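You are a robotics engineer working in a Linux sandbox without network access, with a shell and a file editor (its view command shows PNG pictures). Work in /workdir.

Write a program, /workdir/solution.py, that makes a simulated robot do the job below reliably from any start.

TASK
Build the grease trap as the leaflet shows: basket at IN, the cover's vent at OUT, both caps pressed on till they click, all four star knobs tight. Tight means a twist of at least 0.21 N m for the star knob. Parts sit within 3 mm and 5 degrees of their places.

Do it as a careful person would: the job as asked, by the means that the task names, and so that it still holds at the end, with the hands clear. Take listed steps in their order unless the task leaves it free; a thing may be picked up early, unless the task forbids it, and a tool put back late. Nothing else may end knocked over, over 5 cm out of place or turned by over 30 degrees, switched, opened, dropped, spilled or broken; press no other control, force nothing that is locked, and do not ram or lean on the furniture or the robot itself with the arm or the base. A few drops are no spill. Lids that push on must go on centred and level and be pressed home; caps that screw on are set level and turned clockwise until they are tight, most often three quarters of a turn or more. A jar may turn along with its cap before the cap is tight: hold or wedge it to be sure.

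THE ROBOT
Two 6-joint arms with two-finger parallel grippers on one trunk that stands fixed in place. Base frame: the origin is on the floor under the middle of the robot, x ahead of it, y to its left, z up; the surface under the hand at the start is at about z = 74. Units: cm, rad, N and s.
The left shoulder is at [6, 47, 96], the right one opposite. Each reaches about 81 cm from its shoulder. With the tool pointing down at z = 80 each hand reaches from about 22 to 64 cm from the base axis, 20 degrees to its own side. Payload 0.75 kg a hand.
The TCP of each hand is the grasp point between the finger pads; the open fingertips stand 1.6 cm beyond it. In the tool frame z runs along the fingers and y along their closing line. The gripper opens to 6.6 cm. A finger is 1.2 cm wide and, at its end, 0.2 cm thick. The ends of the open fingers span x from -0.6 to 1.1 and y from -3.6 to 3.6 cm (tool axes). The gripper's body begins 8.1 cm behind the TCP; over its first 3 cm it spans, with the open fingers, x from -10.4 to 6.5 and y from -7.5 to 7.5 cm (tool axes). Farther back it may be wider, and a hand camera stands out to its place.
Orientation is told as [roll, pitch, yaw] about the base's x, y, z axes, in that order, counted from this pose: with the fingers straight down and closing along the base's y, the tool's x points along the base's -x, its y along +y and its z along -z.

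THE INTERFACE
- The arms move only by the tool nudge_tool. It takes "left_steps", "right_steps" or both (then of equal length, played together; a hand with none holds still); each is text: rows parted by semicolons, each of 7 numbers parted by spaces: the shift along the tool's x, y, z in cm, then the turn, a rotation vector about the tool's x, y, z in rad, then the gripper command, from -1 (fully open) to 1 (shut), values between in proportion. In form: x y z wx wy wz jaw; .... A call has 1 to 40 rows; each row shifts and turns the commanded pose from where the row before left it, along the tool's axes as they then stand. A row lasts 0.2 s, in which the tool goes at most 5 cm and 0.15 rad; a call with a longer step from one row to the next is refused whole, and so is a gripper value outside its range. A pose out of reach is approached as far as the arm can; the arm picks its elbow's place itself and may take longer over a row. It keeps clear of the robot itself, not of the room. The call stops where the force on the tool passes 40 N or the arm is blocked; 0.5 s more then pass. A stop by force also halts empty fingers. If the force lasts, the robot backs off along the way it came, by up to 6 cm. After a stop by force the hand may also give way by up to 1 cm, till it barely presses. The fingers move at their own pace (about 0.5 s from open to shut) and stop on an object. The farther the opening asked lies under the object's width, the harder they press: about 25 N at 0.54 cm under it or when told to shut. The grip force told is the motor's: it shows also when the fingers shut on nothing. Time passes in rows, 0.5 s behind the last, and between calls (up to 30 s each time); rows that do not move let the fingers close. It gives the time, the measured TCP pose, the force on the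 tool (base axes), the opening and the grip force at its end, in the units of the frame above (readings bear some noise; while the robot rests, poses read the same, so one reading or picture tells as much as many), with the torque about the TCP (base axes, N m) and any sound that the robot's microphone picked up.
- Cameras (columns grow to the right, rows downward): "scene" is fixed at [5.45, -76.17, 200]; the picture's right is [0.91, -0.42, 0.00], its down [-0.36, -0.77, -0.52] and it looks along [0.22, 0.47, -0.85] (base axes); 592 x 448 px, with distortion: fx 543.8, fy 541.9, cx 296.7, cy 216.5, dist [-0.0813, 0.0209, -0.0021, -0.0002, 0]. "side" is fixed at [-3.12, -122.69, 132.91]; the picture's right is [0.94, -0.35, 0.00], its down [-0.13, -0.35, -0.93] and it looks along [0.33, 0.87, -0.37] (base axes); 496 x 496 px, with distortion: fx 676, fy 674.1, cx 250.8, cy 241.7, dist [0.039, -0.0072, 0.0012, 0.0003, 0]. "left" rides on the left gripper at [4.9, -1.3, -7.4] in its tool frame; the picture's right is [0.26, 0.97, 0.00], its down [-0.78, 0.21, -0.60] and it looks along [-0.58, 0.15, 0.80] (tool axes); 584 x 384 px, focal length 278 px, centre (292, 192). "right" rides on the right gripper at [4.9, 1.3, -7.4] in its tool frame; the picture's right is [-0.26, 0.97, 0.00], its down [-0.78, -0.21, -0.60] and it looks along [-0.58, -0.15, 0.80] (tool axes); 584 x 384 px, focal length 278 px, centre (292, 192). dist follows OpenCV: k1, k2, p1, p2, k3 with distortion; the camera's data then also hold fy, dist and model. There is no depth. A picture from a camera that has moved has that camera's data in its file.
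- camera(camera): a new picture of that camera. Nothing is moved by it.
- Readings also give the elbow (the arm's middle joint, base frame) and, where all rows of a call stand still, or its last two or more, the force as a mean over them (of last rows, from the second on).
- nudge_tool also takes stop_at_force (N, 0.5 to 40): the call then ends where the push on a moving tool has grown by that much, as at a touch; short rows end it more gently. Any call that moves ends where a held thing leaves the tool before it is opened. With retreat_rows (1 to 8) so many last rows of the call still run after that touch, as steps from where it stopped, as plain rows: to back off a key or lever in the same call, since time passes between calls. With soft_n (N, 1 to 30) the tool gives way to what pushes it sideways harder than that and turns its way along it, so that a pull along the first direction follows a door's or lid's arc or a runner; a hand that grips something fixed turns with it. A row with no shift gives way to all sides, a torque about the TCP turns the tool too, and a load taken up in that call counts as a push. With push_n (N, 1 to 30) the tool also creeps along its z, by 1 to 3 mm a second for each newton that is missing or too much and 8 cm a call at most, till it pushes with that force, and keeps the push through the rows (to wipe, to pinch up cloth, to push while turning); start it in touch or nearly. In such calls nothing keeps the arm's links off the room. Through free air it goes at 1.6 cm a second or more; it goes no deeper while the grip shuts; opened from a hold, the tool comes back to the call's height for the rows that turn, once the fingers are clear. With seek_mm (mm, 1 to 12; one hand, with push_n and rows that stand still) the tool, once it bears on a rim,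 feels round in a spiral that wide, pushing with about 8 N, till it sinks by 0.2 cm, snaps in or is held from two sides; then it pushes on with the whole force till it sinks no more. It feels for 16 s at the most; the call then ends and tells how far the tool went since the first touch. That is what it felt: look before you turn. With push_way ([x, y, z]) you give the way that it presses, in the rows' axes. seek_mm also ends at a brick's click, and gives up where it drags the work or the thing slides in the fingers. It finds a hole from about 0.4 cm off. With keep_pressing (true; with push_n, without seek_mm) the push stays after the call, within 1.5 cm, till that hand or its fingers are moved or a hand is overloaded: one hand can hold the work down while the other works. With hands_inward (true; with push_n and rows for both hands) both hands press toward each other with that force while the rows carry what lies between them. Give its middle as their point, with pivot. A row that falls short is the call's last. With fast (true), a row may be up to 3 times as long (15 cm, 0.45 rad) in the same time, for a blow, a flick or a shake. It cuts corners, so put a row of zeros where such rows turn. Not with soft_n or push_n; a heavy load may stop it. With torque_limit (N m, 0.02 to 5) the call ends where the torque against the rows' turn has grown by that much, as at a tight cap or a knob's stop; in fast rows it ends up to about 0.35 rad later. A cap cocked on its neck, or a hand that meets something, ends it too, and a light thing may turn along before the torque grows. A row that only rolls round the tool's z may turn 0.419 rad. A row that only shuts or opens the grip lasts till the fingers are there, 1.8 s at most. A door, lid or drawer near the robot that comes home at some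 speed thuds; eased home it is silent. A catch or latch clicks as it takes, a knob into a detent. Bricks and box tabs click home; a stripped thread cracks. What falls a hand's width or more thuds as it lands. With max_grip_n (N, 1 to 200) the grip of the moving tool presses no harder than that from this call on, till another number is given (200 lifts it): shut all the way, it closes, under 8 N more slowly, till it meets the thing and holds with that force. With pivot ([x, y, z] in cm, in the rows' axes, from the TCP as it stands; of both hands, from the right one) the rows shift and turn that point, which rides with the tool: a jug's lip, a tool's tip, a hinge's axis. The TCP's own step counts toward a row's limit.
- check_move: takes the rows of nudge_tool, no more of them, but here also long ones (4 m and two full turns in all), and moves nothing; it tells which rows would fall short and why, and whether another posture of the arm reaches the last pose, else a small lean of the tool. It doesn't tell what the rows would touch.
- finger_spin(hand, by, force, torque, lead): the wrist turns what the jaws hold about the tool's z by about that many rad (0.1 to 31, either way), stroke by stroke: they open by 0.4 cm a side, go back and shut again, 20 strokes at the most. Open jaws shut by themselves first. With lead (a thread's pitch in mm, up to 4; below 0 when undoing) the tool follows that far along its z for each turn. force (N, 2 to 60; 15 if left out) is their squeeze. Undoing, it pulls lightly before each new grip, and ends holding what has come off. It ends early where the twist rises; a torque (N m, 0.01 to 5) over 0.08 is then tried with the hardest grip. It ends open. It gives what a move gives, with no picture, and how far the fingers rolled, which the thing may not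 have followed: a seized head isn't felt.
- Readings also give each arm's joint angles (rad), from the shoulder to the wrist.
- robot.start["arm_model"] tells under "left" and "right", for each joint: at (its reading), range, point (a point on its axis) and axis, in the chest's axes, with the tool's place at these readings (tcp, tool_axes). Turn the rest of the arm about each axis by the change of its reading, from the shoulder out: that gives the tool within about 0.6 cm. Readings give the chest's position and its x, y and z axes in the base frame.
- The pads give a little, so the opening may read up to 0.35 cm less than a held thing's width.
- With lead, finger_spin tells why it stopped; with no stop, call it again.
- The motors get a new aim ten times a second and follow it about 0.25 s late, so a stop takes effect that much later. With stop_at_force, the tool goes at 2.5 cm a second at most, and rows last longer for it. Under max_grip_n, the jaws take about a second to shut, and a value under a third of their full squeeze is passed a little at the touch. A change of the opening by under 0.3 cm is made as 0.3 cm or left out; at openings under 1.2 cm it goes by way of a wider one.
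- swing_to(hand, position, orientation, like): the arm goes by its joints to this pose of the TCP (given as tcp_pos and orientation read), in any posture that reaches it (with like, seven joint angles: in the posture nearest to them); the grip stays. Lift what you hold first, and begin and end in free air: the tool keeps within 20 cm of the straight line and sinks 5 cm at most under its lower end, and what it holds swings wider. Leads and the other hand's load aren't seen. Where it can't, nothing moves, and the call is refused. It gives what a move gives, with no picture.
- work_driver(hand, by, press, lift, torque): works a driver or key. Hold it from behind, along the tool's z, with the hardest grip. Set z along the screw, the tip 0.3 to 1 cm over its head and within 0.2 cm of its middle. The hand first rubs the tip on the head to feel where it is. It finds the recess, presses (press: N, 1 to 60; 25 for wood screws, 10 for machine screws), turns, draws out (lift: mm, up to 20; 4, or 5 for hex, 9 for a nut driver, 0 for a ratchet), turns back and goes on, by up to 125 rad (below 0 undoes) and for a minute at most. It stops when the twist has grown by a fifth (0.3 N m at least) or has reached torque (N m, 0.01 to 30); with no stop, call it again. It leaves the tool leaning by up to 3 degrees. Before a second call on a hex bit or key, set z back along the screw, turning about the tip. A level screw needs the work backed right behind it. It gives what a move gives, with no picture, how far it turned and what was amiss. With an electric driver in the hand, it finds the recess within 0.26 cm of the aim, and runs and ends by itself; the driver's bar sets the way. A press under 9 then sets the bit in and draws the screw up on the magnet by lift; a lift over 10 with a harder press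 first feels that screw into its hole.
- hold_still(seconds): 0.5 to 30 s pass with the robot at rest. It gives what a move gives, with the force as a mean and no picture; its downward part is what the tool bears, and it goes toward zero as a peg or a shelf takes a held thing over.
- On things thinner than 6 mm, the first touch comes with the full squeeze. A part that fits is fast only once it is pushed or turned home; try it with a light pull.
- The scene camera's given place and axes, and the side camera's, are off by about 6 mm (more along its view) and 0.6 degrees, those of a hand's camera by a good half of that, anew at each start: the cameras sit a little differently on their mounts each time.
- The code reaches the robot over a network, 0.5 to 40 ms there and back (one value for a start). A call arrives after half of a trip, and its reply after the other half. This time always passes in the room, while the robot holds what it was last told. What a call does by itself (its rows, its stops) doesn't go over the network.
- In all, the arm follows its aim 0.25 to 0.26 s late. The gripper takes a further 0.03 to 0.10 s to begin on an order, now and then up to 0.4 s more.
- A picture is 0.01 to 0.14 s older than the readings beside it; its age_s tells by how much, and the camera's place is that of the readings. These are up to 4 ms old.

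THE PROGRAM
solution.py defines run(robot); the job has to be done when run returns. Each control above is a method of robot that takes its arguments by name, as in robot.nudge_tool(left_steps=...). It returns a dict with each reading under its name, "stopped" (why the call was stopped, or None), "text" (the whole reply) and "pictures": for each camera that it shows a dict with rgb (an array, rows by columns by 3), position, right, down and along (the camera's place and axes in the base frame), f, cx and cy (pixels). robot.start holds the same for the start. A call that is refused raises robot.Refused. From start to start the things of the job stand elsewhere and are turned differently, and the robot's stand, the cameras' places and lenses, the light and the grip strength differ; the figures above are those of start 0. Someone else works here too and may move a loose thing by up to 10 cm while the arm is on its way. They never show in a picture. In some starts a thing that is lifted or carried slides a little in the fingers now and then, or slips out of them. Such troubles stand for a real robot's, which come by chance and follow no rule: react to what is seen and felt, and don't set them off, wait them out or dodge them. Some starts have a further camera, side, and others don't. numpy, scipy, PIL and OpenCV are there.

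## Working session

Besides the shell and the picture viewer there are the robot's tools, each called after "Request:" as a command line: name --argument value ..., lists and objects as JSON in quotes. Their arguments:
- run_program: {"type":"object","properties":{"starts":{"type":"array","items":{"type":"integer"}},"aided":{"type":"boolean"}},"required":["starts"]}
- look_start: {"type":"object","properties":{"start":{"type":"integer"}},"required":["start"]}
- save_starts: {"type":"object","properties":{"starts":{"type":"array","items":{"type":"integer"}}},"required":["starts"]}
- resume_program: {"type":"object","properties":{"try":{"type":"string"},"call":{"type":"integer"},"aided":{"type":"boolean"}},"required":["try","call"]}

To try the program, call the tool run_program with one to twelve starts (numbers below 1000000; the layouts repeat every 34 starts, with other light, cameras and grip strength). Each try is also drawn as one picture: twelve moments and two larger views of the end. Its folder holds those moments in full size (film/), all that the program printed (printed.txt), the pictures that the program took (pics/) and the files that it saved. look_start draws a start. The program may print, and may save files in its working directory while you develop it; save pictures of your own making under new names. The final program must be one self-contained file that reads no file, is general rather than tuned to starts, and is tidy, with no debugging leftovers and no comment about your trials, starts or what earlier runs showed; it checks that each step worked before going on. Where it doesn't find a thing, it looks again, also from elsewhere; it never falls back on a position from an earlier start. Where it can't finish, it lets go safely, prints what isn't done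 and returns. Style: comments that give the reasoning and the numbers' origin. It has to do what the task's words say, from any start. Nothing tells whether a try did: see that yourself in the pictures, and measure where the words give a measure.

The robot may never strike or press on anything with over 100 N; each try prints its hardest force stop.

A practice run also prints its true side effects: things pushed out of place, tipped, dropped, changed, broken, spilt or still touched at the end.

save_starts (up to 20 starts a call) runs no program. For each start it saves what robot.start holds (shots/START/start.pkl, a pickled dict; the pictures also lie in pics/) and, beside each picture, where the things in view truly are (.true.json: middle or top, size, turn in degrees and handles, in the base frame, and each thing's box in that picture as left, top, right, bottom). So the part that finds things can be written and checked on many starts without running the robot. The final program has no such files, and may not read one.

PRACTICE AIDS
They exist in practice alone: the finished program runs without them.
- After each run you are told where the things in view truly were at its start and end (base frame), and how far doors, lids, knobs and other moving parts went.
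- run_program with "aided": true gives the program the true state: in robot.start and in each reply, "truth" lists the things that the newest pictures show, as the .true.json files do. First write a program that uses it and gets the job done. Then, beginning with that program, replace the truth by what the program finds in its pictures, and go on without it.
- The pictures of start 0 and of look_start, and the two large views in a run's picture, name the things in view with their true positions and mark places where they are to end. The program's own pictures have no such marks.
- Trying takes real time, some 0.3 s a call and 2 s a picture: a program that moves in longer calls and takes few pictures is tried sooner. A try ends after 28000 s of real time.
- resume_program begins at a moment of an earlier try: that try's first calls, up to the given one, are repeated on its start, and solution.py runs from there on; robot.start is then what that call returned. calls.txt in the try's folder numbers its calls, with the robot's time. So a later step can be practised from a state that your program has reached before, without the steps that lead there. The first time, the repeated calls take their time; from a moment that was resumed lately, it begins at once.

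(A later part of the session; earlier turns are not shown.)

```bash
cd /workdir; cat dev/m8_world.py
```

```text
from m7_find import *
# ======================================================================================
# The world: where everything is, how to look at it, and how to get there without touching anything.
# ======================================================================================
PARKED = np.array([-0.9, -0.35, 2.0, 0, 1.3, 0])        # beside the table, out of the other arm's way
ABOUT_FACE = turn(np.pi * Z)
FARTHEST = 80.0                                         # the leaflet and the box of cloths stand beyond this x


class Thing:
    def __init__(self, name, pose):
        self.name, self.kind, self.shape, self.pose = name, copy(KINDS[name]), SHAPES[name], pose
        self.seat = None                        # its pose in the tank's frame, once it is built in
        self.misses = []                        # grasps that have failed on it
        self.clicked = False

    @property
    def middle(self):
        return apply(self.pose, self.shape.middle)


class World:
    def __init__(self, robot):
        self.robot = robot
        self.arms = self.left, self.right = Arm(robot, "left"), Arm(robot, "right")
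        self.calibration = Calibration(self.arms)
        self.things, self.pieces, self.tank, self.scene = [], [], None, None
        self.table = self.stations = self.station_costs = None
        self.floor = TABLE + 18                 # till all has been seen, stay well above the tank's height

    def other(self, arm):
        return self.right if arm is self.left else self.left

    def named(self, *names):
        return [thing for thing in self.things if thing.name in names]

    def others(self, *without):
        """Shapes and poses of the things, but for these."""
        for arm in self.arms:
            if arm.held:
                arm.held.pose = arm.tool @ arm.hold
        return [(thing.shape, thing.pose) for thing in self.things if thing not in without]

    def set_tank(self, pose):
        self.tank.pose = pose
        for thing in self.things:
            if thing.seat is not None:
                thing.pose = pose @ thing.seat

    def absorb(self, part):
        """A finished part counts as a piece of the tank; its bright edges help to see where that stands."""
        self.things.remove(part)
        self.pieces.append(part)
        if part.name == "cover":                # only the pipes' plates stay in sight
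            self.things[0] = self.tank = Thing("closed tank", self.tank.pose)
            self.pieces = [piece for piece in self.pieces if piece.name in ("inlet pipe", "outlet tee")]
        bare = SHAPES[self.tank.name]
        self.tank.shape = self.tank.kind.shape = joined(
            [(bare, np.eye(4)), *((piece.shape, piece.seat) for piece in self.pieces)], bare.pitch)

    # ---- keeping clear ----

    def gaps(self, balls, things, floor=None):
        """How far each ball stays from the table and from these things, told up to 3 cm."""
        points, radii = balls[..., :3].reshape(-1, 3), balls[..., 3].ravel()
        gaps = np.minimum(points[:, 2] - radii - (self.floor if floor is None else floor), 3.0)
        for shape, T in things:
            local = apply(inv(T), points)
            near = np.flatnonzero((np.abs(local - shape.middle) - shape.half).max(1) - radii < gaps)
            gaps[near] = np.minimum(gaps[near], -shape.depth(local[near]) - radii[near])
        return gaps.reshape(balls.shape[:-1])

    def room(self, arm, path):
        """The least gap at each posture. The other arm is given 2 cm more than the things."""
        balls, partner = arm.balls(path), self.other(arm)
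        gaps = self.gaps(balls, self.others(arm.held)).min(1)
        return np.minimum(gaps, between(balls, partner.balls([partner.q])[0]) - 2)

    def route(self, arm, goal):
        """A free way by the joints to this posture, rising as little as it has to at either end; or None."""
        def raised(q, height):
            T = shift(height * Z) @ chain(arm.side, q)[0]
            inward = unit((arm.shoulder - T[:3, 3]) * [1, 1, 0])
            poses = np.array([shift(cm * inward) @ T for cm in range(25)])
            return arm.joints(poses[np.argmax(arm.margin(poses) > 0)]) if height else q

        start, best = arm.q, (-1.0, None)
        for up, down in sorted(product((0, 4, 8, 13, 19), repeat=2), key=sum):
            corners = [start, raised(start, up), raised(goal, down), goal]
            path = np.vstack([start, *(np.linspace(a, b, int(np.abs((b - a) * [55, 55, 45, 20, 20, 8]).max() / 1.5) + 2)[1:]
                                       for a, b in zip(corners, corners[1:]))])
            balls = arm.balls(path)
            way = np.r_[0, np.cumsum(np.linalg.norm(np.diff(balls[..., :3], axis=0), axis=2).max(1))]
            gaps = self.room(arm, path)
            # The arm cuts corners by about 1 cm, so ask for 2.2; the ends may be tighter, and open up from there.
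            needs = np.minimum(2.2, np.minimum(min(gaps[0], 0.7 * gaps[0]) + 0.08 * way,
                                               min(gaps[-1], 0.7 * gaps[-1]) + 0.08 * (way[-1] - way)))
            out = balls[..., 0].max(1)
            spare = min((gaps - needs).min(), max(FARTHEST, out[0] + 1, out[-1] + 1) - out.max())
            if spare > -0.05:
                return path[1:]
            if spare > best[0] and gaps[1:-1].min() > min(0.2, gaps[0], gaps[-1]):
                best = spare, path[1:]
        return best[1]

    def go(self, arm, goal):
        """Take the arm to a posture or a pose of its tool."""
        goal = arm.joints(goal) if goal.ndim == 2 else goal
        path = self.route(arm, goal)
        if path is None and np.abs(self.other(arm).q - PARKED).max() > 0.2 and not self.other(arm).held:
            self.go(self.other(arm), PARKED)
            path = self.route(arm, goal)
        if path is None:
            raise Setback(f"no free way for the {arm.name} arm")
        if not arm.follow(path, pace=3.0 if arm.held else 4.0):
            raise Setback(f"the {arm.name} arm was stopped: {arm.reply['stopped']}")

    # ---- looking ----

    def picture(self, arm):
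        view, partner = arm.picture(), self.other(arm)
        balls = partner.balls([partner.q])[0]
        view.blank_balls(balls[balls[:, 3] > 0] + [0, 0, 0, 0.15])
        return view

    def look(self, arm, spot, distance, cost, target=None, keep_off=None):
        """Go to the free viewpoint with the least cost(ways of looking, postures), and take a picture."""
        poses = arm.viewpoints(spot, distance)
        eyes, postures = (poses @ arm.mount)[:, :3, 3], arm.joints(poses)
        costs = cost(unit(spot - eyes), postures) + 0.25 * (np.abs(postures - arm.q) * [1, 1, 1, 1, 1, 0.4]).max(1)
        costs += np.maximum(np.abs(postures[:, 3]) - 1.2, 0)            # a forearm that is rolled far sticks out
        for shape, T in self.others(target, self.other(arm).held):
            costs += 2 * (shape.entry(apply(inv(T), spot), apply(inv(T), eyes)) < 1)
        arm.jaw = OPEN
        for k in np.argsort(costs)[:150]:
            if (self.room(arm, postures[[k]])[0] > 2.0 and arm.balls(postures[[k]])[..., 0].max() < FARTHEST - 4
                    and (keep_off is None or between(arm.balls(postures[[k]]), keep_off)[0] > 4.5)):
                self.go(arm, postures[k])
                return self.picture(arm)
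        raise Setback(f"the {arm.name} hand has no place to look from")

    def look_down(self, arm, spot, distance, target=None, unlike=None):
        """Look from above, or from 30 degrees aside of an earlier view, which tells the distance."""
        def cost(ways, _):
            lean = np.arccos(-ways[:, 2])
            if unlike is None:
                return lean
            return 0.6 * lean + 2 * np.maximum(0.55 - np.arccos(np.clip(ways @ unit(spot - unlike.pose[:3, 3]), -1, 1)), 0)
        return self.look(arm, spot, distance, cost, target)

    def sweep(self, arms, around):
        """Pictures of the table by these arms, beginning with the parts of it that lie nearest to a point."""
        spots = [(arm, np.array([x, -arm.side * y, TABLE + 1])) for arm in arms
                 for x in (38, 60) for y in (3, 26, 50)]
        for arm, spot in sorted(spots, key=lambda entry: norm(entry[1] - around)):
            self.make_way(arm, spot)
            yield self.look_down(arm, spot, 40)

    def make_way(self, arm, spot):
        """Park the other arm if it is about this spot."""
        partner = self.other(arm)
        if not partner.held and norm((partner.tool[:3, 3] - spot)[:2]) < 42:
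            self.go(partner, PARKED)

    # ---- the first look round ----

    def calibrate(self):
        """Find the tank, and let both arms look at it out of six postures that differ as much as they can."""
        for arm in self.arms:
            arm.follow(np.linspace(arm.q, PARKED, 12)[1:], pace=4.5)
        shape, middle = SHAPES["tank"], np.array([48, 0, TABLE + 7])
        self.scene = View(self.robot.camera(camera="scene")["pictures"]["scene"])
        for view in concat([self.scene], self.sweep(self.arms, middle)):
            found = find(KINDS["tank"], [view], [])
            if found and found.share > 0.4:
                break
        else:
            raise Setback("the tank is nowhere to be seen")
        mark = None
        for arm in self.arms:
            used, seen = [], 0

            def cost(ways, postures):
                apart = [np.linalg.norm((postures - q) * [2, 2, 2, 1, 1.5, 0.7], axis=1) for q in used]
                return np.arccos(-ways[:, 2]) - (np.min(apart, 0) if used else 0) + (np.abs(postures[:, 5]) > 2.2)

            self.go(self.other(arm), PARKED)
            while seen < 6:
                if len(used) > 14:
                    raise Setback(f"the {arm.name} camera does not make out the tank")
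                if mark is None:
                    mark = self.calibration.add_mark(shape, level(found.pose, STAND), spread(2.5, 0.15, 0.1, 4))
                    votes = 0
                view = self.look(arm, apply(mark.pose, 7 * Z), 37, cost)
                used.append(arm.q)
                found = self.calibration.look_for(mark, view)
                if found and found.share > 0.33:
                    # Only the ribs and the cradle tell IN from OUT, so all pictures vote on that.
                    same, other = (fit(shape, found.pose @ way, spread(0.3, 0.3, 0.5, 0.5), [view])
                                   for way in (np.eye(4), ABOUT_FACE))
                    votes += same.score - other.score
                    if other.score > same.score:
                        same = other
                        same.pose = other.pose @ ABOUT_FACE
                    self.calibration.add(mark, view, same)
                    seen += 1
                elif found := find(KINDS["tank"], [view], []):      # it has been moved
                    mark = None
            arm.calibrated = True
        self.tank = Thing("tank", mark.pose if votes > 0 else mark.pose @ ABOUT_FACE)
        self.things = [self.tank]

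    def survey(self, arm, names):
        """Look over this arm's side of the table till one thing has been found for each name."""
        views, names = [], list(names)
        for view in self.sweep([arm], np.array([45, -40 * arm.side, TABLE])):
            views.append(view)
            if len(views) < 4:
                continue
            for name in list(names):
                others, large = self.others(), SHAPES[name].radius > 15
                fits = [find(KINDS[name], [v], others) for v in views + [self.scene] * int(large)]
                for found in sorted(filter(None, fits), key=lambda f: -f.merit):
                    cov = spread(1.3, 0.4, 1, 2) if large else spread(0.5, 0.5, 6, 5)
                    found = fit(SHAPES[name], found.pose, cov, views, others)
                    if found and found.share > 0.38:
                        self.add(name, found.pose)
                        names.remove(name)
                        break
            if not names:
                break
        return names

    def look_round(self):
        """Find the whole kit. Each half comes on a board of its own; what is not there is sought on the other side."""
        self.calibrate()
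        missing = self.survey(self.right, ["full rack", "basket", "outlet tee"])
        missing = self.survey(self.left, ["cover", "board", "rodding cap", "vent cap", *["star knob"] * 4, *missing])
        for arm in (self.right, self.left):
            missing = missing and self.survey(arm, missing)
        if set(missing) - {"board"}:
            raise Setback(f"not found: {', '.join(missing)}")
        self.floor = TABLE
        self.outline_table()

    def outline_table(self):
        """The table is sure to be under all that lies on it; the boards keep 4 cm from its edge."""
        points = [apply(thing.pose, thing.shape.solids[0].corners * 1.2) for thing in self.named("rack", "board")]
        self.table = ConvexHull(np.vstack([*points, *(thing.middle for thing in self.things)])[:, :2]).equations

    def add(self, name, pose):
        if name != "full rack":
            self.things.append(Thing(name, level(pose) if name == "board" else pose))
            return
        rack = level(pose)
        new = [Thing("inlet pipe", rack @ RACK_STAND), *(Thing(n, rack @ rack_slot(k)) for k, n in enumerate(PLATES))]
        self.things += [Thing("rack", rack), *new]


def between(balls, fixed):
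    """For each set of balls, its least gap to the fixed ones. The fingers' many small balls are thinned out."""
    balls, fixed = (b[..., (b.reshape(-1, *b.shape[-2:])[0, :, 3] > 1) | (np.arange(b.shape[-2]) % 5 == 0), :]
                    for b in (balls, fixed))
    apart = np.linalg.norm(balls[..., None, :3] - fixed[:, :3], axis=-1) - balls[..., None, 3] - fixed[:, 3]
    return apart.min((-1, -2))


def level(T, z=TABLE):
    """The nearest pose that stands on the table."""
    return flat(T[0, 3], T[1, 3], z, yaw_of(T))
```

```bash
cd /workdir; cat dev/m9_plan.py dev/ma_station.py
```

```text
from m8_world import *
# ======================================================================================
# Planning: which grasp serves both where a part lies and where it has to go, and where the tank should stand.
# ======================================================================================
BACK = 4.5                                      # the hand comes in and leaves along its fingers, from this far


class Step:
    """A part and its seat in the tank's frame. Counted from there upward, it first meets its guides at `mouth`
    and is clear of the tank at `clear`. A knob is turned clockwise by `twist` to start its thread."""

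    def __init__(self, name, x, y, z, mouth, clear, twist=0.0):
        self.name, self.seat, self.mouth, self.clear = name, shift(x, y, z), mouth, clear
        self.turns = [np.eye(4), turn(-twist * Z)] if twist else [np.eye(4)]
        count = 12 if twist else KINDS[name].turns
        self.seats = np.array([self.seat @ turn(Z * k * 2 * np.pi / count) for k in range(count)])


# In the leaflet's order.
STEPS = [Step("basket", CRADLE, 0, 0.2, 12.6, 14.3),
         *(Step(name, x, 0, 0.2, 12.6, 15.0) for name, x in zip(("weir plate", "scum plate") * 2, SLOTS)),
         Step("inlet pipe", -NOTCH, 0, 6.2, 6.6, 8.4), Step("outlet tee", NOTCH, 0, 6.2, 6.6, 13.0),
         Step("rodding cap", VENT, 0, 10.1, 0.7, 4.0), Step("cover", 0, 0, RIM, 1.4, 3.5),
         *(Step("star knob", x, y, RIM + LID, 0.9, 2.8, twist=0.6) for x, y in STUDS),
         Step("vent cap", VENT, 0, RIM + 0.85, 1.0, 2.8)]


def pinches(points, closings, along, width, most, beyond=(0.0,), cost=0.0):
    """Grasps that close on a point along one of these axes. The fingers point `along`, leaned by up to `most`
    degrees round the closing axis, and the point lies so many cm beyond the TCP. The first of each is best."""
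    grasps = []
    for point, closing, lean, depth, s in product(points, closings, np.arange(-most, most + 1, 7.5), beyond, BOTH):
        z = rot(closing * lean * DEG) @ along
        grasps.append((frame(np.c_[np.cross(s * closing, z), s * closing, z], point - depth * z), width,
                       cost + 0.06 * norm(np.subtract(point, points[0])) + 0.6 * abs(depth - beyond[0])))
    return grasps


def bar_pinches(points, across, width, height, beyond):
    """Grasps on a level bar. For more reach the hand may roll round the bar and pinch it corner to corner."""
    rolls = [(roll, rot(np.cross(across, Z) * roll)) for roll in np.array([0, -10, 10, -20, 20, -30, 30]) * DEG]
    return [grasp for roll, R in rolls
            for grasp in pinches(points, [R @ across], R @ -Z, width * np.cos(roll) + height * abs(np.sin(roll)),
                                 45, [beyond], 2.5 * abs(roll))]


def round_z(count, start=0.0):
    return [rot(Z * (start + k * np.pi / count)) @ X for k in range(count)]


class Grasps:
    """Tool poses in a part's frame, with the width that the fingers meet and what speaks against each."""

    def __init__(self, name, grasps, spare=1.5):
        poses, widths, costs = (np.array(column) for column in zip(*grasps))
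        openings = np.minimum(widths + spare, OPEN)
        balls = np.array([placed(hand_balls(opening), pose) for opening, pose in zip(openings, poses)])
        gaps = -SHAPES[name].depth(balls[..., :3].reshape(-1, 3)).reshape(len(poses), -1) - balls[..., 3]
        free = gaps.min(1) > 0.2                # the open hand has to fit round the part itself
        self.poses, self.widths, self.costs, self.openings, self.balls = (
            a[free] for a in (poses, widths, costs, openings, balls))


TOP_EDGE = pinches([(0, y, 11.3) for y in (0, -2, 2, -4, 4)], [X], -Z, 0.4, 45, [0.2])
GRASPS = {
    "tank": Grasps("tank", [grasp for x, y in product(BOTH, BOTH)
                            for grasp in pinches([(x * NOTCH, y * 4.9, 11.6)], [X], -Z, 0.3, 30, [0.2])], 1.8),
    "closed tank": Grasps("closed tank", pinches([(0, 0, RIM + 3.5)], [Y], -Z, 1.36, 45)),
    "basket": Grasps("basket", bar_pinches([(0, y, 11.25) for y in (0, -2, 2)], X, 1.2, 1.1, 0.3)),
    "weir plate": Grasps("weir plate", TOP_EDGE, 1.4),
    "scum plate": Grasps("scum plate", TOP_EDGE, 1.4),
    "inlet pipe": Grasps("inlet pipe", pinches([(0, y, 5.5) for y in (0, -1, 1)], [X], -Z, 1.1, 45, [0.7, 1.0])
                         + pinches([(x, 0, 2.6) for x in (-1.8, 1.8)], [Y], -Z, 3.2, 180, [0.3, 0.9], 0.6)),
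    "outlet tee": Grasps("outlet tee",
                         pinches([(RISER, 0, z) for z in (2.6, 3.6, 1.0)], [Y], -Z, 3.2, 180, [0.2, 0.8])
                         + pinches([(0, y, 5.5) for y in (0, -1.6, 1.6)], [X], -Z, 1.1, 90, [0.7])
                         + pinches([(RISER, 0, z) for z in (-1.0, -3.0)], round_z(8), -Z, 3.2, 180, [0.5], 0.3)),
    "rodding cap": Grasps("rodding cap", pinches([(0, 0, 1.55)], round_z(6), -Z, 3.66, 45, [0.9, 1.15])),
    "vent cap": Grasps("vent cap", pinches([(0, 0, 0.95)], round_z(6), -Z, 2.84, 45, [0.9, 1.1, 1.3])),
    "star knob": Grasps("star knob", pinches([(0, 0, 1.1)], round_z(3, np.pi / 6), -Z, 2.75, 45, [0.8, 1.0, 1.2])),
    "cover": Grasps("cover", bar_pinches([(0.1, 0, 3.5)], Y, 1.36, 1.05, 0.0)),
}


class Planner(World):
    def grasp_costs(self, arm, thing, poses, rise, chosen=None):
        """For a thing at each of these poses, the cost of each grasp as far as the arm's reach decides:
        it has to come in along the fingers and to rise this far. Infinite where it cannot."""
        grasps = GRASPS[thing.name]
        tools = poses[:, None] @ grasps.poses[slice(None) if chosen is None else chosen]
        lean = np.arccos(np.clip(-tools[..., 2, 2], -1, 1))
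        costs = np.full(lean.shape, np.inf)
        steep = lean < 58 * DEG
        tools = tools[steep]
        margin = np.min([arm.margin(T) for T in (tools, tools @ shift(-BACK * Z), shift(rise * Z) @ tools)], 0)
        costs[steep] = np.where(margin > 0.02, 0.9 * lean[steep] ** 2 + 2.5 * np.maximum(0.3 - margin, 0)
                                + 0.04 * np.abs(arm.joints(tools)[:, 5]), np.inf)
        return costs

    def crowding(self, thing, pose, chosen, others):
        """What it costs that the open hand comes near to other things in these grasps; infinite if it meets one."""
        grasps = GRASPS[thing.name]
        balls = placed(grasps.balls[chosen].reshape(-1, 4), pose).reshape(len(chosen), -1, 4)
        back = np.pad(-(pose @ grasps.poses[chosen])[:, None, :3, 2], ((0, 0), (0, 0), (0, 1)))
        gaps = self.gaps(np.concatenate([balls + cm * back for cm in (0, 1.5, BACK)], 1), others)
        return np.where(gaps.min(1) > 0.08, 12 * (np.maximum(1 - gaps, 0) ** 2).mean(1), np.inf)

    def usable(self, arm, thing, poses, rise, chosen=None):
        """The whole cost of each grasp for the thing at each of these poses."""
        costs, others = self.grasp_costs(arm, thing, poses, rise, chosen), self.others(thing)
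        index = np.arange(costs.shape[1]) if chosen is None else np.asarray(chosen)
        for pose, row in zip(poses, costs):
            reached = np.flatnonzero(np.isfinite(row))
            if len(reached):
                row[reached] += self.crowding(thing, pose, index[reached], others)
        return costs

    def rise_for(self, thing):
        """How far a thing has to be lifted to come free."""
        heights = np.arange(1.5, 15, 1.0)
        gaps = self.gaps(placed(thing.kind.balls, np.array([shift(h * Z) @ thing.pose for h in heights])),
                         self.others(thing)).min(1)
        return heights[np.argmax(gaps > min(0.9, gaps.max() - 0.01))]

    def own_costs(self, thing):
        """What speaks against each grasp in itself, and for being like one that has failed."""
        grasps = GRASPS[thing.name]
        return grasps.costs + sum(1.5 * np.exp(-np.linalg.norm(grasps.poses - grasps.poses[k], axis=(1, 2)) ** 2 / 2)
                                  for k in thing.misses)

    def choose(self, step, without=()):
        """The loose part for a step that is easiest to take."""
        def cost(thing):
            return min((self.usable(arm, thing, thing.pose[None], 3.0)[0] + self.own_costs(thing)).min()
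                       for arm in self.arms)

        loose = [thing for thing in self.named(step.name) if thing.seat is None and thing not in without]
        return min(loose, key=cost) if len(loose) > 1 else loose[0]

    def plan(self, thing, step):
        """The next move of a part: (arm, grasp, pose to put it at, whether that is its seat in the tank).
        Where no grasp serves at both ends, the part is first set down so that it can be taken anew."""
        own, goals, best = self.own_costs(thing), self.tank.pose @ step.seats, (np.inf,)
        takes = {arm: self.usable(arm, thing, thing.pose[None], self.rise_for(thing))[0] + own for arm in self.arms}
        puts = {arm: 1.5 * np.max([self.usable(arm, thing, goals @ way, step.clear) for way in step.turns], 0)
                for arm in self.arms}
        for arm in self.arms:
            costs = takes[arm] + puts[arm]
            goal, grasp = np.unravel_index(np.argmin(costs), costs.shape)
            best = min(best, (costs[goal, grasp], arm, grasp, goals[goal], True), key=lambda plan: plan[0])
        if best[0] > 2.6 and "plate" not in thing.name:             # a plate does not stand by itself
            best = min(best, self.plan_stop(thing, takes, {arm: puts[arm].min(0) + own for arm in self.arms}),
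                       key=lambda plan: plan[0])
        if best[0] > 9:
            raise Setback(f"no grasp reaches the {thing.name} and its place")
        return best[1:]

    def resting_places(self, thing):
        """Poses in which a thing would lie steadily: on the table, on one board or on the cover."""
        kind, others = thing.kind, self.others(thing)
        rests = [rest for rest in kind.rests if abs(tilt_of(rest) - 58 * DEG) < 0.04 or abs(rest[2, 1]) > 0.9
                 ] if thing.name == "outlet tee" else [np.eye(4)]
        turned = np.array([turn(Z * yaw) @ rest for rest in rests
                           for yaw in np.arange(0, 2 * np.pi / kind.turns - 0.01, np.pi / 6)])
        pitch = 3.0 if kind.shape.radius > 3 else 2.0
        poses = []
        for support in [None, *self.named("rack", "board", "closed tank")]:
            if support:
                top = support.shape.solids[0].corners.max(0)
                cells = np.mgrid[-top[0]:top[0]:pitch, -top[1]:top[1]:pitch, top[2]:top[2] + 1]
                spots = apply(support.pose, cells.reshape(3, -1).T)
            else:
                spots = np.mgrid[25:62:pitch, -60:60:pitch, TABLE:TABLE + 1].reshape(3, -1).T
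            for spot in spots:
                at = shift(spot) @ turned
                points = placed(kind.balls, at)[..., :3] - spot
                feet = spot + np.where(points[..., 2:] < 0.4, points, 0) * (0.2 if thing.name == "cover" else 1)
                if support:
                    inside = (top[:2] - np.abs(apply(inv(support.pose), feet)[..., :2])).min(-1)
                else:
                    inside = np.min([self.on_table(feet), *(-board.shape.depth(
                        apply(inv(board.pose), feet + 0.4 * Z).reshape(-1, 3)).reshape(len(at), -1)
                        for board in self.named("rack", "board"))], 0)
                poses += list(at[inside.min(1) > 1.0])
        poses = np.array(poses)
        balls = placed(kind.balls, poses)       # its underside is raised, so that the support does not count
        balls[..., 2] = np.maximum(balls[..., 2], balls[..., 2].min(1, keepdims=True) + 1.5)
        return poses[self.gaps(balls, others).min(1) > 1.3]

    def on_table(self, points):
        """How far points lie inside the part of the table that is known for sure: where things have lain."""
        return -(points[..., :2] @ self.table[:, :2].T + self.table[:, 2]).max(-1)

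    def plan_stop(self, thing, takes, puts):
        """The best place to set a thing down between a grasp that takes it and one that builds it in."""
        places, best = self.resting_places(thing), (np.inf,)
        for first, second in product(takes, puts):
            pairs = [(arm, costs, np.argsort(costs)[:min(60, np.isfinite(costs).sum())])
                     for arm, costs in ((first, takes[first]), (second, puts[second]))]
            if not len(places) or not all(len(chosen) for _, _, chosen in pairs):
                continue
            hopes = sum((self.grasp_costs(arm, thing, places, 3.0, chosen) + costs[chosen]).min(1)
                        for arm, costs, chosen in pairs) + 0.01 * np.linalg.norm(places[:, :3, 3] - thing.middle, axis=1)
            for k in np.argsort(hopes)[:40]:
                if hopes[k] + 1.0 < best[0]:
                    down, up = (self.usable(arm, thing, places[[k]], 3.0, chosen)[0] + costs[chosen]
                                for arm, costs, chosen in pairs)
                    best = min(best, (down.min() + up.min() + 1.0, first, pairs[0][2][np.argmin(down)], places[k], False),
                               key=lambda plan: plan[0])
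        return best
from m9_plan import *
# ======================================================================================
# Stations. Neither arm reaches all over the tank from above, so the tank is drawn to where they do.
# ======================================================================================
UPRIGHT_REACH = 56.5                            # from the shoulder, for a hand that turns a knob without leaning


def level_poses(places):
    """Poses on the table for rows of x, y and yaw."""
    poses = np.tile(np.eye(4), (len(places), 1, 1))
    poses[:, :3, :3] = Rotation.from_rotvec(np.outer(places[:, 2], Z)).as_matrix()
    poses[:, :3, 3] = np.c_[places[:, :2], np.full(len(places), STAND)]
    return poses


def place_of(T):
    return np.array([T[0, 3], T[1, 3], yaw_of(T)])


def haul(a, b):
    """How far the tank's ends travel between places."""
    return np.linalg.norm((b - a)[..., :2], axis=-1) + 13 * np.abs(wrap((b - a)[..., 2]))


class Stations(Planner):
    def leeway(self, places):
        """How far the tank at these places is from meeting a loose thing, or from leaving the table."""
        points = np.vstack([apply(thing.pose, thing.kind.balls[:, :3]) for thing in self.things
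                            if thing is not self.tank and thing.seat is None])
        points = points[np.abs(points[:, 1]) < 36]
        half = np.c_[np.where(points[:, 2] > TABLE + 6, 15.6, 13), np.where(points[:, 2] > TABLE + 11, 9.9, 8)]
        poses = level_poses(places)
        gaps = [(np.abs((points - part[:, None, :3, 3]) @ part[:, :3, :2]) - half).max(2).min(1)
                for part in np.array_split(poses, len(poses) // 200 + 1)]
        feet = placed(np.array([(x * 13, y * 8, 0, 0) for x, y in product(BOTH, BOTH)], float), poses)
        return np.minimum(np.concatenate(gaps) - 1.2, self.on_table(feet).min(1) + 1.0)

    def rate_stations(self):
        """List the places where the tank can stand, and what each step would cost with the tank there."""
        places = np.mgrid[33:60:1.5, -14:17:1.5, -np.pi:np.pi - 0.01:np.pi / 18].reshape(3, -1).T
        self.stations = places[self.leeway(places) > 0]
        things = []
        for step in STEPS:
            things.append(self.choose(step, things))
        self.station_costs = np.array([self.rate(thing, step) for thing, step in zip(things, STEPS)]).T

    def rate(self, thing, step):
        poses = level_poses(self.stations)
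        grasps, turns, seats = GRASPS[thing.name], thing.kind.turns, poses @ step.seat
        alike = np.array([thing.pose @ turn(Z * k * 2 * np.pi / turns) for k in range(turns)])
        own = grasps.costs + self.crowding(thing, self.tank.pose @ step.seat, np.arange(len(grasps.costs)),
                                           [(self.tank.shape, self.tank.pose)])
        fitting, best = np.flatnonzero(own < own.min() + (0.01 if turns > 2 else 2)), np.inf
        for arm in self.arms:
            takes = self.usable(arm, thing, alike, self.rise_for(thing)).min(0)
            # A part can be set down and taken anew, but there is little room for that where both arms reach.
            detour = np.inf if "plate" in thing.name else 2.5 if np.isfinite(takes).any() and thing.name != "cover" else 5
            takes = own[fitting] + np.minimum(takes[fitting], detour)
            good = np.argsort(takes)[:80]
            puts = np.vstack([self.grasp_costs(arm, thing, part, step.clear, fitting[good])
                              for part in np.array_split(seats, 8)])
            best = np.minimum(best, (1.5 * puts + takes[good]).min(1))
        beside = (np.abs(((thing.middle - poses[:, :3, 3])[:, None] @ poses[:, :3, :2])[:, 0]) - (13, 9.9)).max(1)
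        best += 0.1 * np.maximum(9 - beside, 0) * (thing.middle[2] < TABLE + 8)        # the hand needs room by the part
        if thing.name == "star knob":
            over = np.maximum(np.min([np.linalg.norm(seats[:, :2, 3] - arm.shoulder[:2], axis=1)
                                      for arm in self.arms], 0) - UPRIGHT_REACH, 0)
            best += 0.25 * over + 0.04 * over ** 2
        return np.minimum(best, 12)

    def best_station(self, costs):
        """Where the tank should go for steps with these costs, with at most one more move to come; None to stay."""
        def effort(a, b):
            return 1.3 + 0.03 * haul(a, b)

        places, here, totals = self.stations, place_of(self.tank.pose), costs.sum(1)
        for k in range(1, costs.shape[1]):
            tails = costs[:, k:].sum(1)
            later = np.argsort(tails)[:30]
            totals = np.minimum(totals, costs[:, :k].sum(1) + (effort(places[:, None], places[later]) + tails[later]).min(1))
        nearest, best = np.argmin(haul(here, places)), np.argmin(totals + effort(here, places))
        if haul(here, places[nearest]) > 3 or totals[best] + effort(here, places[best]) < totals[nearest]:
            return places[best]

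    def station_for(self, thing, step):
        """The best station at which a plan for this part is sure to be found; None if that is where the tank is."""
        costs, here = self.station_costs[:, STEPS.index(step):].copy(), self.tank.pose
        costs[:, 0] = self.rate(thing, step)
        for _ in range(8):
            goal = self.best_station(costs)
            self.set_tank(here if goal is None else level_poses(goal[None])[0])
            try:
                self.plan(thing, step)
                return goal
            except Setback:
                costs[haul(place_of(self.tank.pose), self.stations) < 6, 0] += 8
            finally:
                self.set_tank(here)
        raise Setback(f"no grasp reaches the {thing.name} and its place")

    def way_to(self, goal):
        """Places of the tank, a cm apart, that lead to the goal: straight, or with a turn at a roomy spot."""
        here, ways = place_of(self.tank.pose), []
        for angle in wrap(goal[2] - here[2]) + np.array([-2 * np.pi, 0, 2 * np.pi]):
            end = np.r_[goal[:2], here[2] + angle]
            spots = np.mgrid[38:57:2.0, -10:13:2.0].reshape(2, -1).T
            if abs(angle) < 4.5:
                ways += [[here, end]] + [[here, np.r_[spot, here[2]], np.r_[spot, end[2]], end] for spot in spots]

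        def filled(corners, every):
            return np.vstack([here, *(np.linspace(a, b, int(norm((b - a) * [1, 1, 13]) / every) + 2)[1:]
                                      for a, b in zip(corners, corners[1:]))])

        def cost(corners):
            places = filled(corners, 2.5)
            return (np.linalg.norm(np.diff(places, axis=0) * [1, 1, 13], axis=1).sum()
                    + 30 * np.maximum(0.5 - self.leeway(places), 0).sum())

        return filled(min(ways, key=cost), 1.0)

    def best_pinch(self, thing, poses):
        """The arm and grasp that draw a thing farthest along these poses, and through how many of them."""
        loose = [(other.shape, other.pose) for other in self.things if other is not thing and other.seat is None]
        best = (-np.inf,)
        for arm in self.arms:
            first = self.usable(arm, thing, poses[:1], 0)[0] + self.own_costs(thing)
            chosen = np.flatnonzero(np.isfinite(first))
            if len(chosen):
                costs = self.grasp_costs(arm, thing, poses, 0, chosen)
                costs += [self.crowding(thing, pose, chosen, loose) for pose in poses]
                # Each cm gained is worth a little, and arriving saves a new grasp.
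                worth = (0.06 * np.arange(len(poses)) + (np.arange(len(poses)) == len(poses) - 1))[:, None]
                worth = worth - np.maximum.accumulate(costs) - 0.3 * first[chosen]
                worth[:min(3, len(poses) - 1)] = -np.inf
                last, k = np.unravel_index(np.argmax(worth), worth.shape)
                best = max(best, (worth[last, k], arm, chosen[k], last + 1), key=lambda pinch: pinch[0])
        if best[0] == -np.inf:
            raise Setback(f"neither hand can draw the {thing.name} on")
        return best[1:]
```

```bash
cd /workdir; cat dev/mb_handle.py dev/mc_insert.py
```

```text
from ma_station import *
# ======================================================================================
# Handling: locating a thing closely, taking it, drawing it along and setting it down.
# ======================================================================================
SEEN = 0.36                                     # right fits find 0.42 to 0.8 of the edges, wrong ones under 0.3


class Handler(Stations):
    def free_arms(self):
        return [arm for arm in self.arms if not arm.held]

    def built_in(self):
        return [thing for thing in self.things if thing.seat is not None]

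    def close_views(self, thing):
        """Two pictures of where a thing should be, 30 degrees apart, from as near as shows all of it."""
        spot = thing.middle
        arm = min(self.free_arms(), key=lambda arm: norm(spot - arm.shoulder))
        distance = min(15 + 1.5 * thing.shape.radius, 35)
        self.make_way(arm, spot)
        first = self.look_down(arm, spot, distance, thing)
        return [first, self.look_down(arm, spot, distance, thing, first)]

    def recognise(self, thing, views, hint):
        """Set a thing's pose from pictures that show it about where the hint says. False if they do not."""
        near = apply(hint, thing.shape.middle)
        found = fit(thing.shape, hint, spread(0.5, 0.4, 2, 3), views, self.others(thing))
        others = self.besides(thing)
        if not found or found.share < 0.45 or thing.shape.radius < 3:      # small things fit almost anywhere
            found = find(thing.kind, views, others, near, hint) or find(thing.kind, views[::-1], others, near)
        if not found:
            return False
        # What lies about level does so exactly, unless the pictures clearly say otherwise.
        if tilt_of(found.pose) < 12 * DEG:
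            loose, upright = (fit(thing.shape, T, spread(0.3, 0.3, tilt, 5), views, others) for T, tilt in (
                (found.pose, 3), (flat(*found.pose[:3, 3], yaw_of(found.pose)), 0.2)))
            found = upright if upright and loose and upright.score > 0.85 * loose.score else found
        self.set_pose(thing, found.pose)
        return True

    def besides(self, thing):
        """The things that stay where they are if this one is moved."""
        return self.others(thing, *(self.built_in() if thing is self.tank else ()))

    def set_pose(self, thing, pose):
        if thing is self.tank:                  # its ends look alike, but nobody has turned it right round
            self.set_tank(pose if pose[:3, 0] @ thing.pose[:3, 0] > 0 else pose @ ABOUT_FACE)
        elif thing.kind.turns == 12 and tilt_of(pose) > 0.1:        # a round thing: let its x lie level
            thing.pose = pose @ turn(Z * np.arctan2(-pose[2, 0], pose[2, 1]))
        else:
            thing.pose = pose

    def locate(self, thing):
        """Look at a thing where it should be; if it is not there, search the table from there outward."""
        if self.recognise(thing, self.close_views(thing), thing.pose):
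            return
        for view in self.sweep(self.free_arms(), thing.middle):
            found = find(thing.kind, [view], self.besides(thing))
            if found:
                self.set_pose(thing, found.pose)
                if self.recognise(thing, self.close_views(thing), thing.pose):
                    return
        raise Setback(f"the {thing.name} is nowhere to be seen")

    def take(self, arm, thing, grasp):
        """Close the fingers on a thing, after a last look from just behind the grasp."""
        grasps = GRASPS[thing.name]
        grip, width = grasps.poses[grasp], grasps.widths[grasp]
        self.make_way(arm, thing.middle)
        arm.jaw = grasps.openings[grasp]
        self.go(arm, thing.pose @ grip @ shift(-BACK * Z))
        found = fit(thing.shape, thing.pose, spread(0.2, 0.06, 0.5, 1.5), [self.picture(arm)], self.others(thing))
        if not found or found.share < SEEN:
            raise Setback(f"the {thing.name} is no longer where it was")
        if thing is self.tank:
            self.set_tank(found.pose)
        else:
            thing.pose = found.pose
        tool = thing.pose @ grip
        arrived = arm.move(tool @ shift(-3.2 * Z), tool, pace=1.3)
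        if arrived:
            arm.settle(tool, 0.12)
            arm.grip(0.0)
        if not arrived or not max(width - 0.45, 0.12) < arm.opening < width + 0.45:
            opening = arm.opening
            thing.misses.append(grasp)
            self.release(arm)
            raise Setback(f"the fingers missed the {thing.name}: they stand {opening:.1f} cm apart")
        arm.held, arm.hold, arm.width = thing, inv(arm.tool) @ thing.pose, arm.opening
        arm.hold[1, 3] -= apply(arm.hold, grip[:3, 3])[1]           # the fingers draw it to their middle

    def lift(self, arm):
        """Raise the held thing till it is free, as far as the arm reaches."""
        poses = np.array([shift(cm * Z) @ arm.tool for cm in np.linspace(self.rise_for(arm.held), 0.5, 10)])
        if not arm.move(poses[np.argmax(arm.margin(poses) > -0.1)], pace=1.3) or not arm.still_holds():
            raise Setback(f"the {arm.held.name} did not come up")

    def release(self, arm):
        """Open the fingers by 0.7 cm a side and draw them back."""
        self.others()
        arm.held = None
        arm.grip(min(arm.opening + 1.4, OPEN))
        arm.move(arm.tool @ shift(-BACK * Z), pace=1.5)

    def drag(self, goal):
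        """Draw the tank to a station by an end wall or the cover's handle, with as many grasps as that needs."""
        tank = self.tank
        for _ in range(8):
            self.locate(tank)
            if haul(place_of(tank.pose), goal) < 1.5:
                return
            poses = level_poses(self.way_to(goal))
            arm, grasp, count = self.best_pinch(tank, poses)
            self.go(self.other(arm), PARKED)
            self.take(arm, tank, grasp)
            grip = inv(level(tank.pose, tank.pose[2, 3])) @ arm.tool
            poses[:, 2, 3] = tank.pose[2, 3]
            if arm.follow(arm.joints(poses[1:count] @ grip), pace=1.5):
                arm.settle(poses[count - 1] @ grip, 0.3)
            pose = level(arm.tool @ arm.hold, STAND)
            self.release(arm)
            self.set_tank(pose)
from mb_handle import *
# ======================================================================================
# Building in. The free hand's camera watches the part and the tank together, so that what the arms' readings
# are still off by drops out.
# ======================================================================================
# A pinched part can slide along the pads and swivel between them, but hardly move across them (tool axes).
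SLIDE = np.diag(np.array([0.25, 0.12, 0.25, 0.8 * DEG, 3 * DEG, 0.8 * DEG]) ** 2)


def about(cov, point, T):
    """A covariance of moves about a point, as one of the pose T."""
    J = np.eye(6)
    J[:3, 3:] = np.cross(np.eye(3), T[:3, 3] - point).T
    return J @ cov @ J.T


def way_in(step, side):
    """A part's poses, told from its seat, from just over the mouth to just inside it."""
    over, inside = shift((step.mouth + 0.5) * Z), shift(max(step.mouth - 1.3, -0.3) * Z)
    if step.name == "star knob":                # 0.6 cm too deep, the arm presses with about 7 N
        return [over, shift(0.3 * Z), shift(0.2 * Z) @ step.turns[-1]]
    if "plate" not in step.name:
        return [over, inside]
    # A plate has 1.5 mm of play a side. So one corner goes in first, 2 mm off its wall, and is then pressed
    # against that wall while the other corner comes down.
    tilted = turn(-side * 5 * DEG * X, about=(0, side * 7.55, 0))
    return [shift(0, -side * 0.2, step.mouth + 0.5) @ tilted, shift(0, -side * 0.2, step.mouth - 0.65) @ tilted,
            shift(0, side * 0.25, step.mouth - 0.75) @ tilted, shift(0, side * 0.25, step.mouth - 0.9),
            shift(0, side * 0.1, step.mouth - 1.8)]


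class Inserter(Handler):
    def fit_held(self, arm, views):
        """Measure how the part sits in the fingers."""
        thing, T = arm.held, arm.tool @ arm.hold
        # A bar that is pinched corner to corner may also roll.
        slide = SLIDE + np.diag([0, 0, 0, (0.4 * arm.hold[1, 2]) ** 2, 0, 0])
        cov = about(in_axes(slide, arm.tool), arm.tool[:3, 3], T)
        found = fit(thing.shape, T, cov, views, self.others(thing))
        if not found or found.share < 0.45:
            wide = fit(thing.shape, T, 12 * cov, views, self.others(thing), starts=300)
            found = wide if wide and (not found or wide.score > found.score) else found
        if not found or found.share < 0.3:
            raise Setback(f"the {thing.name} is not seen in the fingers")
        thing.pose, arm.hold = found.pose, inv(arm.tool) @ found.pose
        return found

    def register(self, views):
        """Find the tank in these pictures, then correct each camera's pose by how it shows the tank."""
        shape, others = self.tank.shape, self.others(self.tank)
        found = fit(shape, level(self.tank.pose, STAND), spread(0.4, 0.1, 0.3, 1.2), views, others)
        if not found or found.share < SEEN:
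            raise Setback("the tank is no longer where it was")
        self.set_tank(found.pose)
        for view in views if len(views) > 1 else ():
            own = fit(shape, found.pose, spread(0.15, 0.15, 0.2, 0.2), [view], others, starts=16)
            if own and own.share > SEEN:
                view.pose = found.pose @ inv(own.pose) @ view.pose

    def sight(self, arm, watched):
        """Measure the held part against the tank."""
        if arm.held.name == "cover":            # it hides the tank, which the watching hand has seen before
            return self.fit_held(arm, [self.picture(self.other(arm) if watched else arm)])
        views = [self.picture(each) for each in (self.arms if watched else [arm])]
        self.register(views)
        return self.fit_held(arm, views)

    def watch(self, arm, step, seat, tools):
        """Bring the other hand's camera to where it sees the mouth from aside, clear of these poses of the arm."""
        spot = apply(self.tank.pose @ seat, (step.mouth + 0.4) * Z)
        own = unit((spot - (tools[0] @ arm.mount)[:3, 3]) * [1, 1, 0])
        balls = arm.balls(arm.joints(tools)).reshape(-1, 4)

        def cost(ways, _):
            lean = np.arccos(-ways[:, 2])
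            return 1.5 * np.abs(lean - 0.85) + 0.5 * np.abs(unit(ways * [1, 1, 0]) @ own)

        for extra in (0, 6, 12):
            try:
                return self.look(self.other(arm), spot, min(18 + SHAPES[step.name].radius, 30) + extra, cost,
                                 keep_off=balls)
            except Setback:
                pass

    def set_down(self, arm, pose):
        """Put the held thing down at a pose in which it rests."""
        thing = arm.held
        self.go(arm, shift(3 * Z) @ pose @ inv(arm.hold))
        self.fit_held(arm, [self.picture(arm)])
        tool = pose @ inv(arm.hold)
        arm.move(shift(1.2 * Z) @ tool, shift(-0.3 * Z) @ tool, pace=0.9)
        self.release(arm)
        thing.pose = pose

    def insert(self, arm, step, seat):
        """Build the held part in and let go of it."""
        thing, partner, high = arm.held, self.other(arm), shift(step.clear * Z)

        def tool(offset):
            return self.tank.pose @ seat @ offset @ inv(arm.hold)

        def off():
            return inv(self.tank.pose @ seat) @ arm.tool @ arm.hold

        def height():
            return apply(off(), thing.shape.middle)[2] - thing.shape.middle[2]

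        self.fit_held(arm, [self.picture(arm)])
        tools = np.array([tool(high), tool(np.eye(4))])
        if arm.margin(tools).min() < -0.08:
            raise Setback(f"as it is held, the {thing.name} does not reach its place")
        view = self.watch(arm, step, seat, tools)
        if view:
            self.register([view])
        posture = partner.q
        self.go(arm, tool(high))
        watched = view and (np.abs(partner.q - posture).max() < 0.05 or self.watch(arm, step, seat, tools))
        self.sight(arm, watched)
        way = max((way_in(step, side) for side in BOTH), key=lambda way: arm.margin(tool(way[0])))
        for attempt in range(4):
            arm.move(tool(shift(max(min(step.clear - step.mouth - 0.5, height() - step.mouth - 0.5), 0) * Z) @ way[0]),
                     tool(way[0]), pace=1.2)
            self.sight(arm, watched)
            arm.settle(tool(way[0]), point=arm.hold[:3, 3])
            if self.enter(arm, step, [tool(offset) for offset in way[1:]], height) and self.is_inside(arm, step, watched, off):
                break
            arm.move(shift((step.mouth + 0.8 - height()) * Z) @ arm.tool, pace=1.0)
        else:
            raise Setback(f"the {thing.name} does not go in")
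        if step.mouth > 1.2:                    # caps and knobs are as far down as they go
            if height() > 1.0:
                arm.move(tool(shift(0.6 * Z)), pace=1.2, stop_at_force=25)
            arm.move(tool(shift(-0.4 * Z)), pace=0.6, bound=True)
            if height() > 0.3:
                arm.push(10)
            if height() > 0.5:
                raise Setback(f"the {thing.name} sticks {height():.1f} cm over its seat")
        self.release(arm)
        thing.clicked = arm.clicked
        views = [self.picture(each) for each in (self.arms if watched else [arm])]
        if not self.confirm(thing, step, seat, views) and not self.confirm(thing, step, seat, self.close_views(thing)):
            raise Setback(f"the {thing.name} is not seen in its place")

    def enter(self, arm, step, tools, height):
        """Go on into the mouth. True if the hand has got as low as it then should."""
        arm.clicked = False
        arm.move(*tools, pace=0.6, bound=True)
        if step.name == "star knob":            # on the stud's end it stands 0.9 cm high; in the thread, 0.55
            return height() < 0.73
        if step.name.endswith("cap"):
            if not arm.clicked:
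                arm.push(30, **({"seek_mm": 4} if height() > step.mouth - 0.2 else {}))
            return arm.clicked or height() < step.mouth - 0.35
        if height() > step.mouth - 0.7 and step.name in ("cover", "inlet pipe", "outlet tee"):
            arm.push(6, seek_mm=6)
            return height() < step.mouth - 0.5
        return height() < step.mouth - 0.7

    def is_inside(self, arm, step, watched, off):
        """A tall part that has caught on the rim swivels in the fingers, and the hand does not feel that."""
        if step.mouth < 10:
            return True
        self.sight(arm, watched)
        corners = arm.held.shape.corners
        feet = corners[corners[:, 2] < 0.01]
        moves = apply(off(), feet) - feet
        return np.abs(moves[:, :2]).max() < (0.7 if step.name == "basket" else 0.4) and moves[:, 2].max() < step.mouth - 0.6

    def confirm(self, thing, step, seat, views):
        """True if a part that has been let go is seen in its place."""
        if step.name != "cover":
            self.register(views)
        goal = self.tank.pose @ seat @ step.turns[-1] @ shift(0.55 * Z * (step.name == "star knob"))
        # The guides leave a part next to no play, but for a knob's turn; the cover has hidden the tank for a while.
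        cov = {"star knob": spread(0.12, 0.3, 2, 8), "cover": spread(0.3, 0.3, 1, 1)}.get(step.name, spread(0.12, 0.3, 0.5, 1))
        found = fit(thing.shape, goal, cov, views, self.others(thing))
        if not found or found.share < SEEN:
            return False
        thing.pose = found.pose
        return self.is_seated(thing, step)

    def is_seated(self, thing, step):
        """Whether a part stands in its seat as it was last seen; if so, it goes with the tank from now on."""
        seen, middle = inv(self.tank.pose) @ thing.pose, thing.shape.middle
        seat = min(step.seats, key=lambda seat: norm(seat - seen))
        off = apply(seen, middle) - apply(seat, middle)
        # A cap has yet to be pressed and a knob to be turned down. Nothing can stand lower than its seat.
        high = step.mouth + 0.1 if step.mouth < 1.2 else 0.4
        if norm(off[:2]) > (0.7 if step.name == "cover" else 0.4) or off[2] > high or tilt_of(seen) > 8 * DEG:
            return False
        thing.seat = flat(*seat[:2, 3], seen[2, 3], yaw_of(seen)) if step.name == "star knob" else seat
        self.set_tank(thing.pose @ inv(seat) if step.name == "cover" else self.tank.pose)
        return True

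    def press(self, cap):
        """Press a cap home with the shut fingertips."""
        spot = apply(cap.pose, cap.shape.corners[:, 2].max() * Z)
        tools = shift(spot) @ GAZES @ shift(-0.5, 0, -1.6)         # the middle of the fingers' ends
        free = self.gaps(placed(hand_balls(0.0), shift(0.3 * Z) @ tools), self.others(cap)).min(1) > 0.2
        costs = [np.where(free & (arm.margin(shift(3 * Z) @ tools) > 0.05) & (arm.margin(tools) > 0.05),
                          tools[:, 2, 2] + 0.01 * np.abs(arm.joints(tools)[:, 5]), np.inf) for arm in self.arms]
        k, best = np.unravel_index(np.argmin(costs), np.shape(costs))
        if costs[k][best] == np.inf:
            raise Setback(f"neither hand reaches the {cap.name}")
        arm, tool = self.arms[k], tools[best]
        self.make_way(arm, spot)
        arm.grip(0.0)
        self.go(arm, shift(3 * Z) @ tool)
        arm.clicked = False
        arm.move(shift(1.0 * Z) @ tool, tool, pace=0.8)
        arm.push(30)
        cap.clicked = arm.clicked
        arm.move(shift(3 * Z) @ tool, pace=1.2)
        if not cap.clicked:
            raise Setback(f"the {cap.name} does not click")
```

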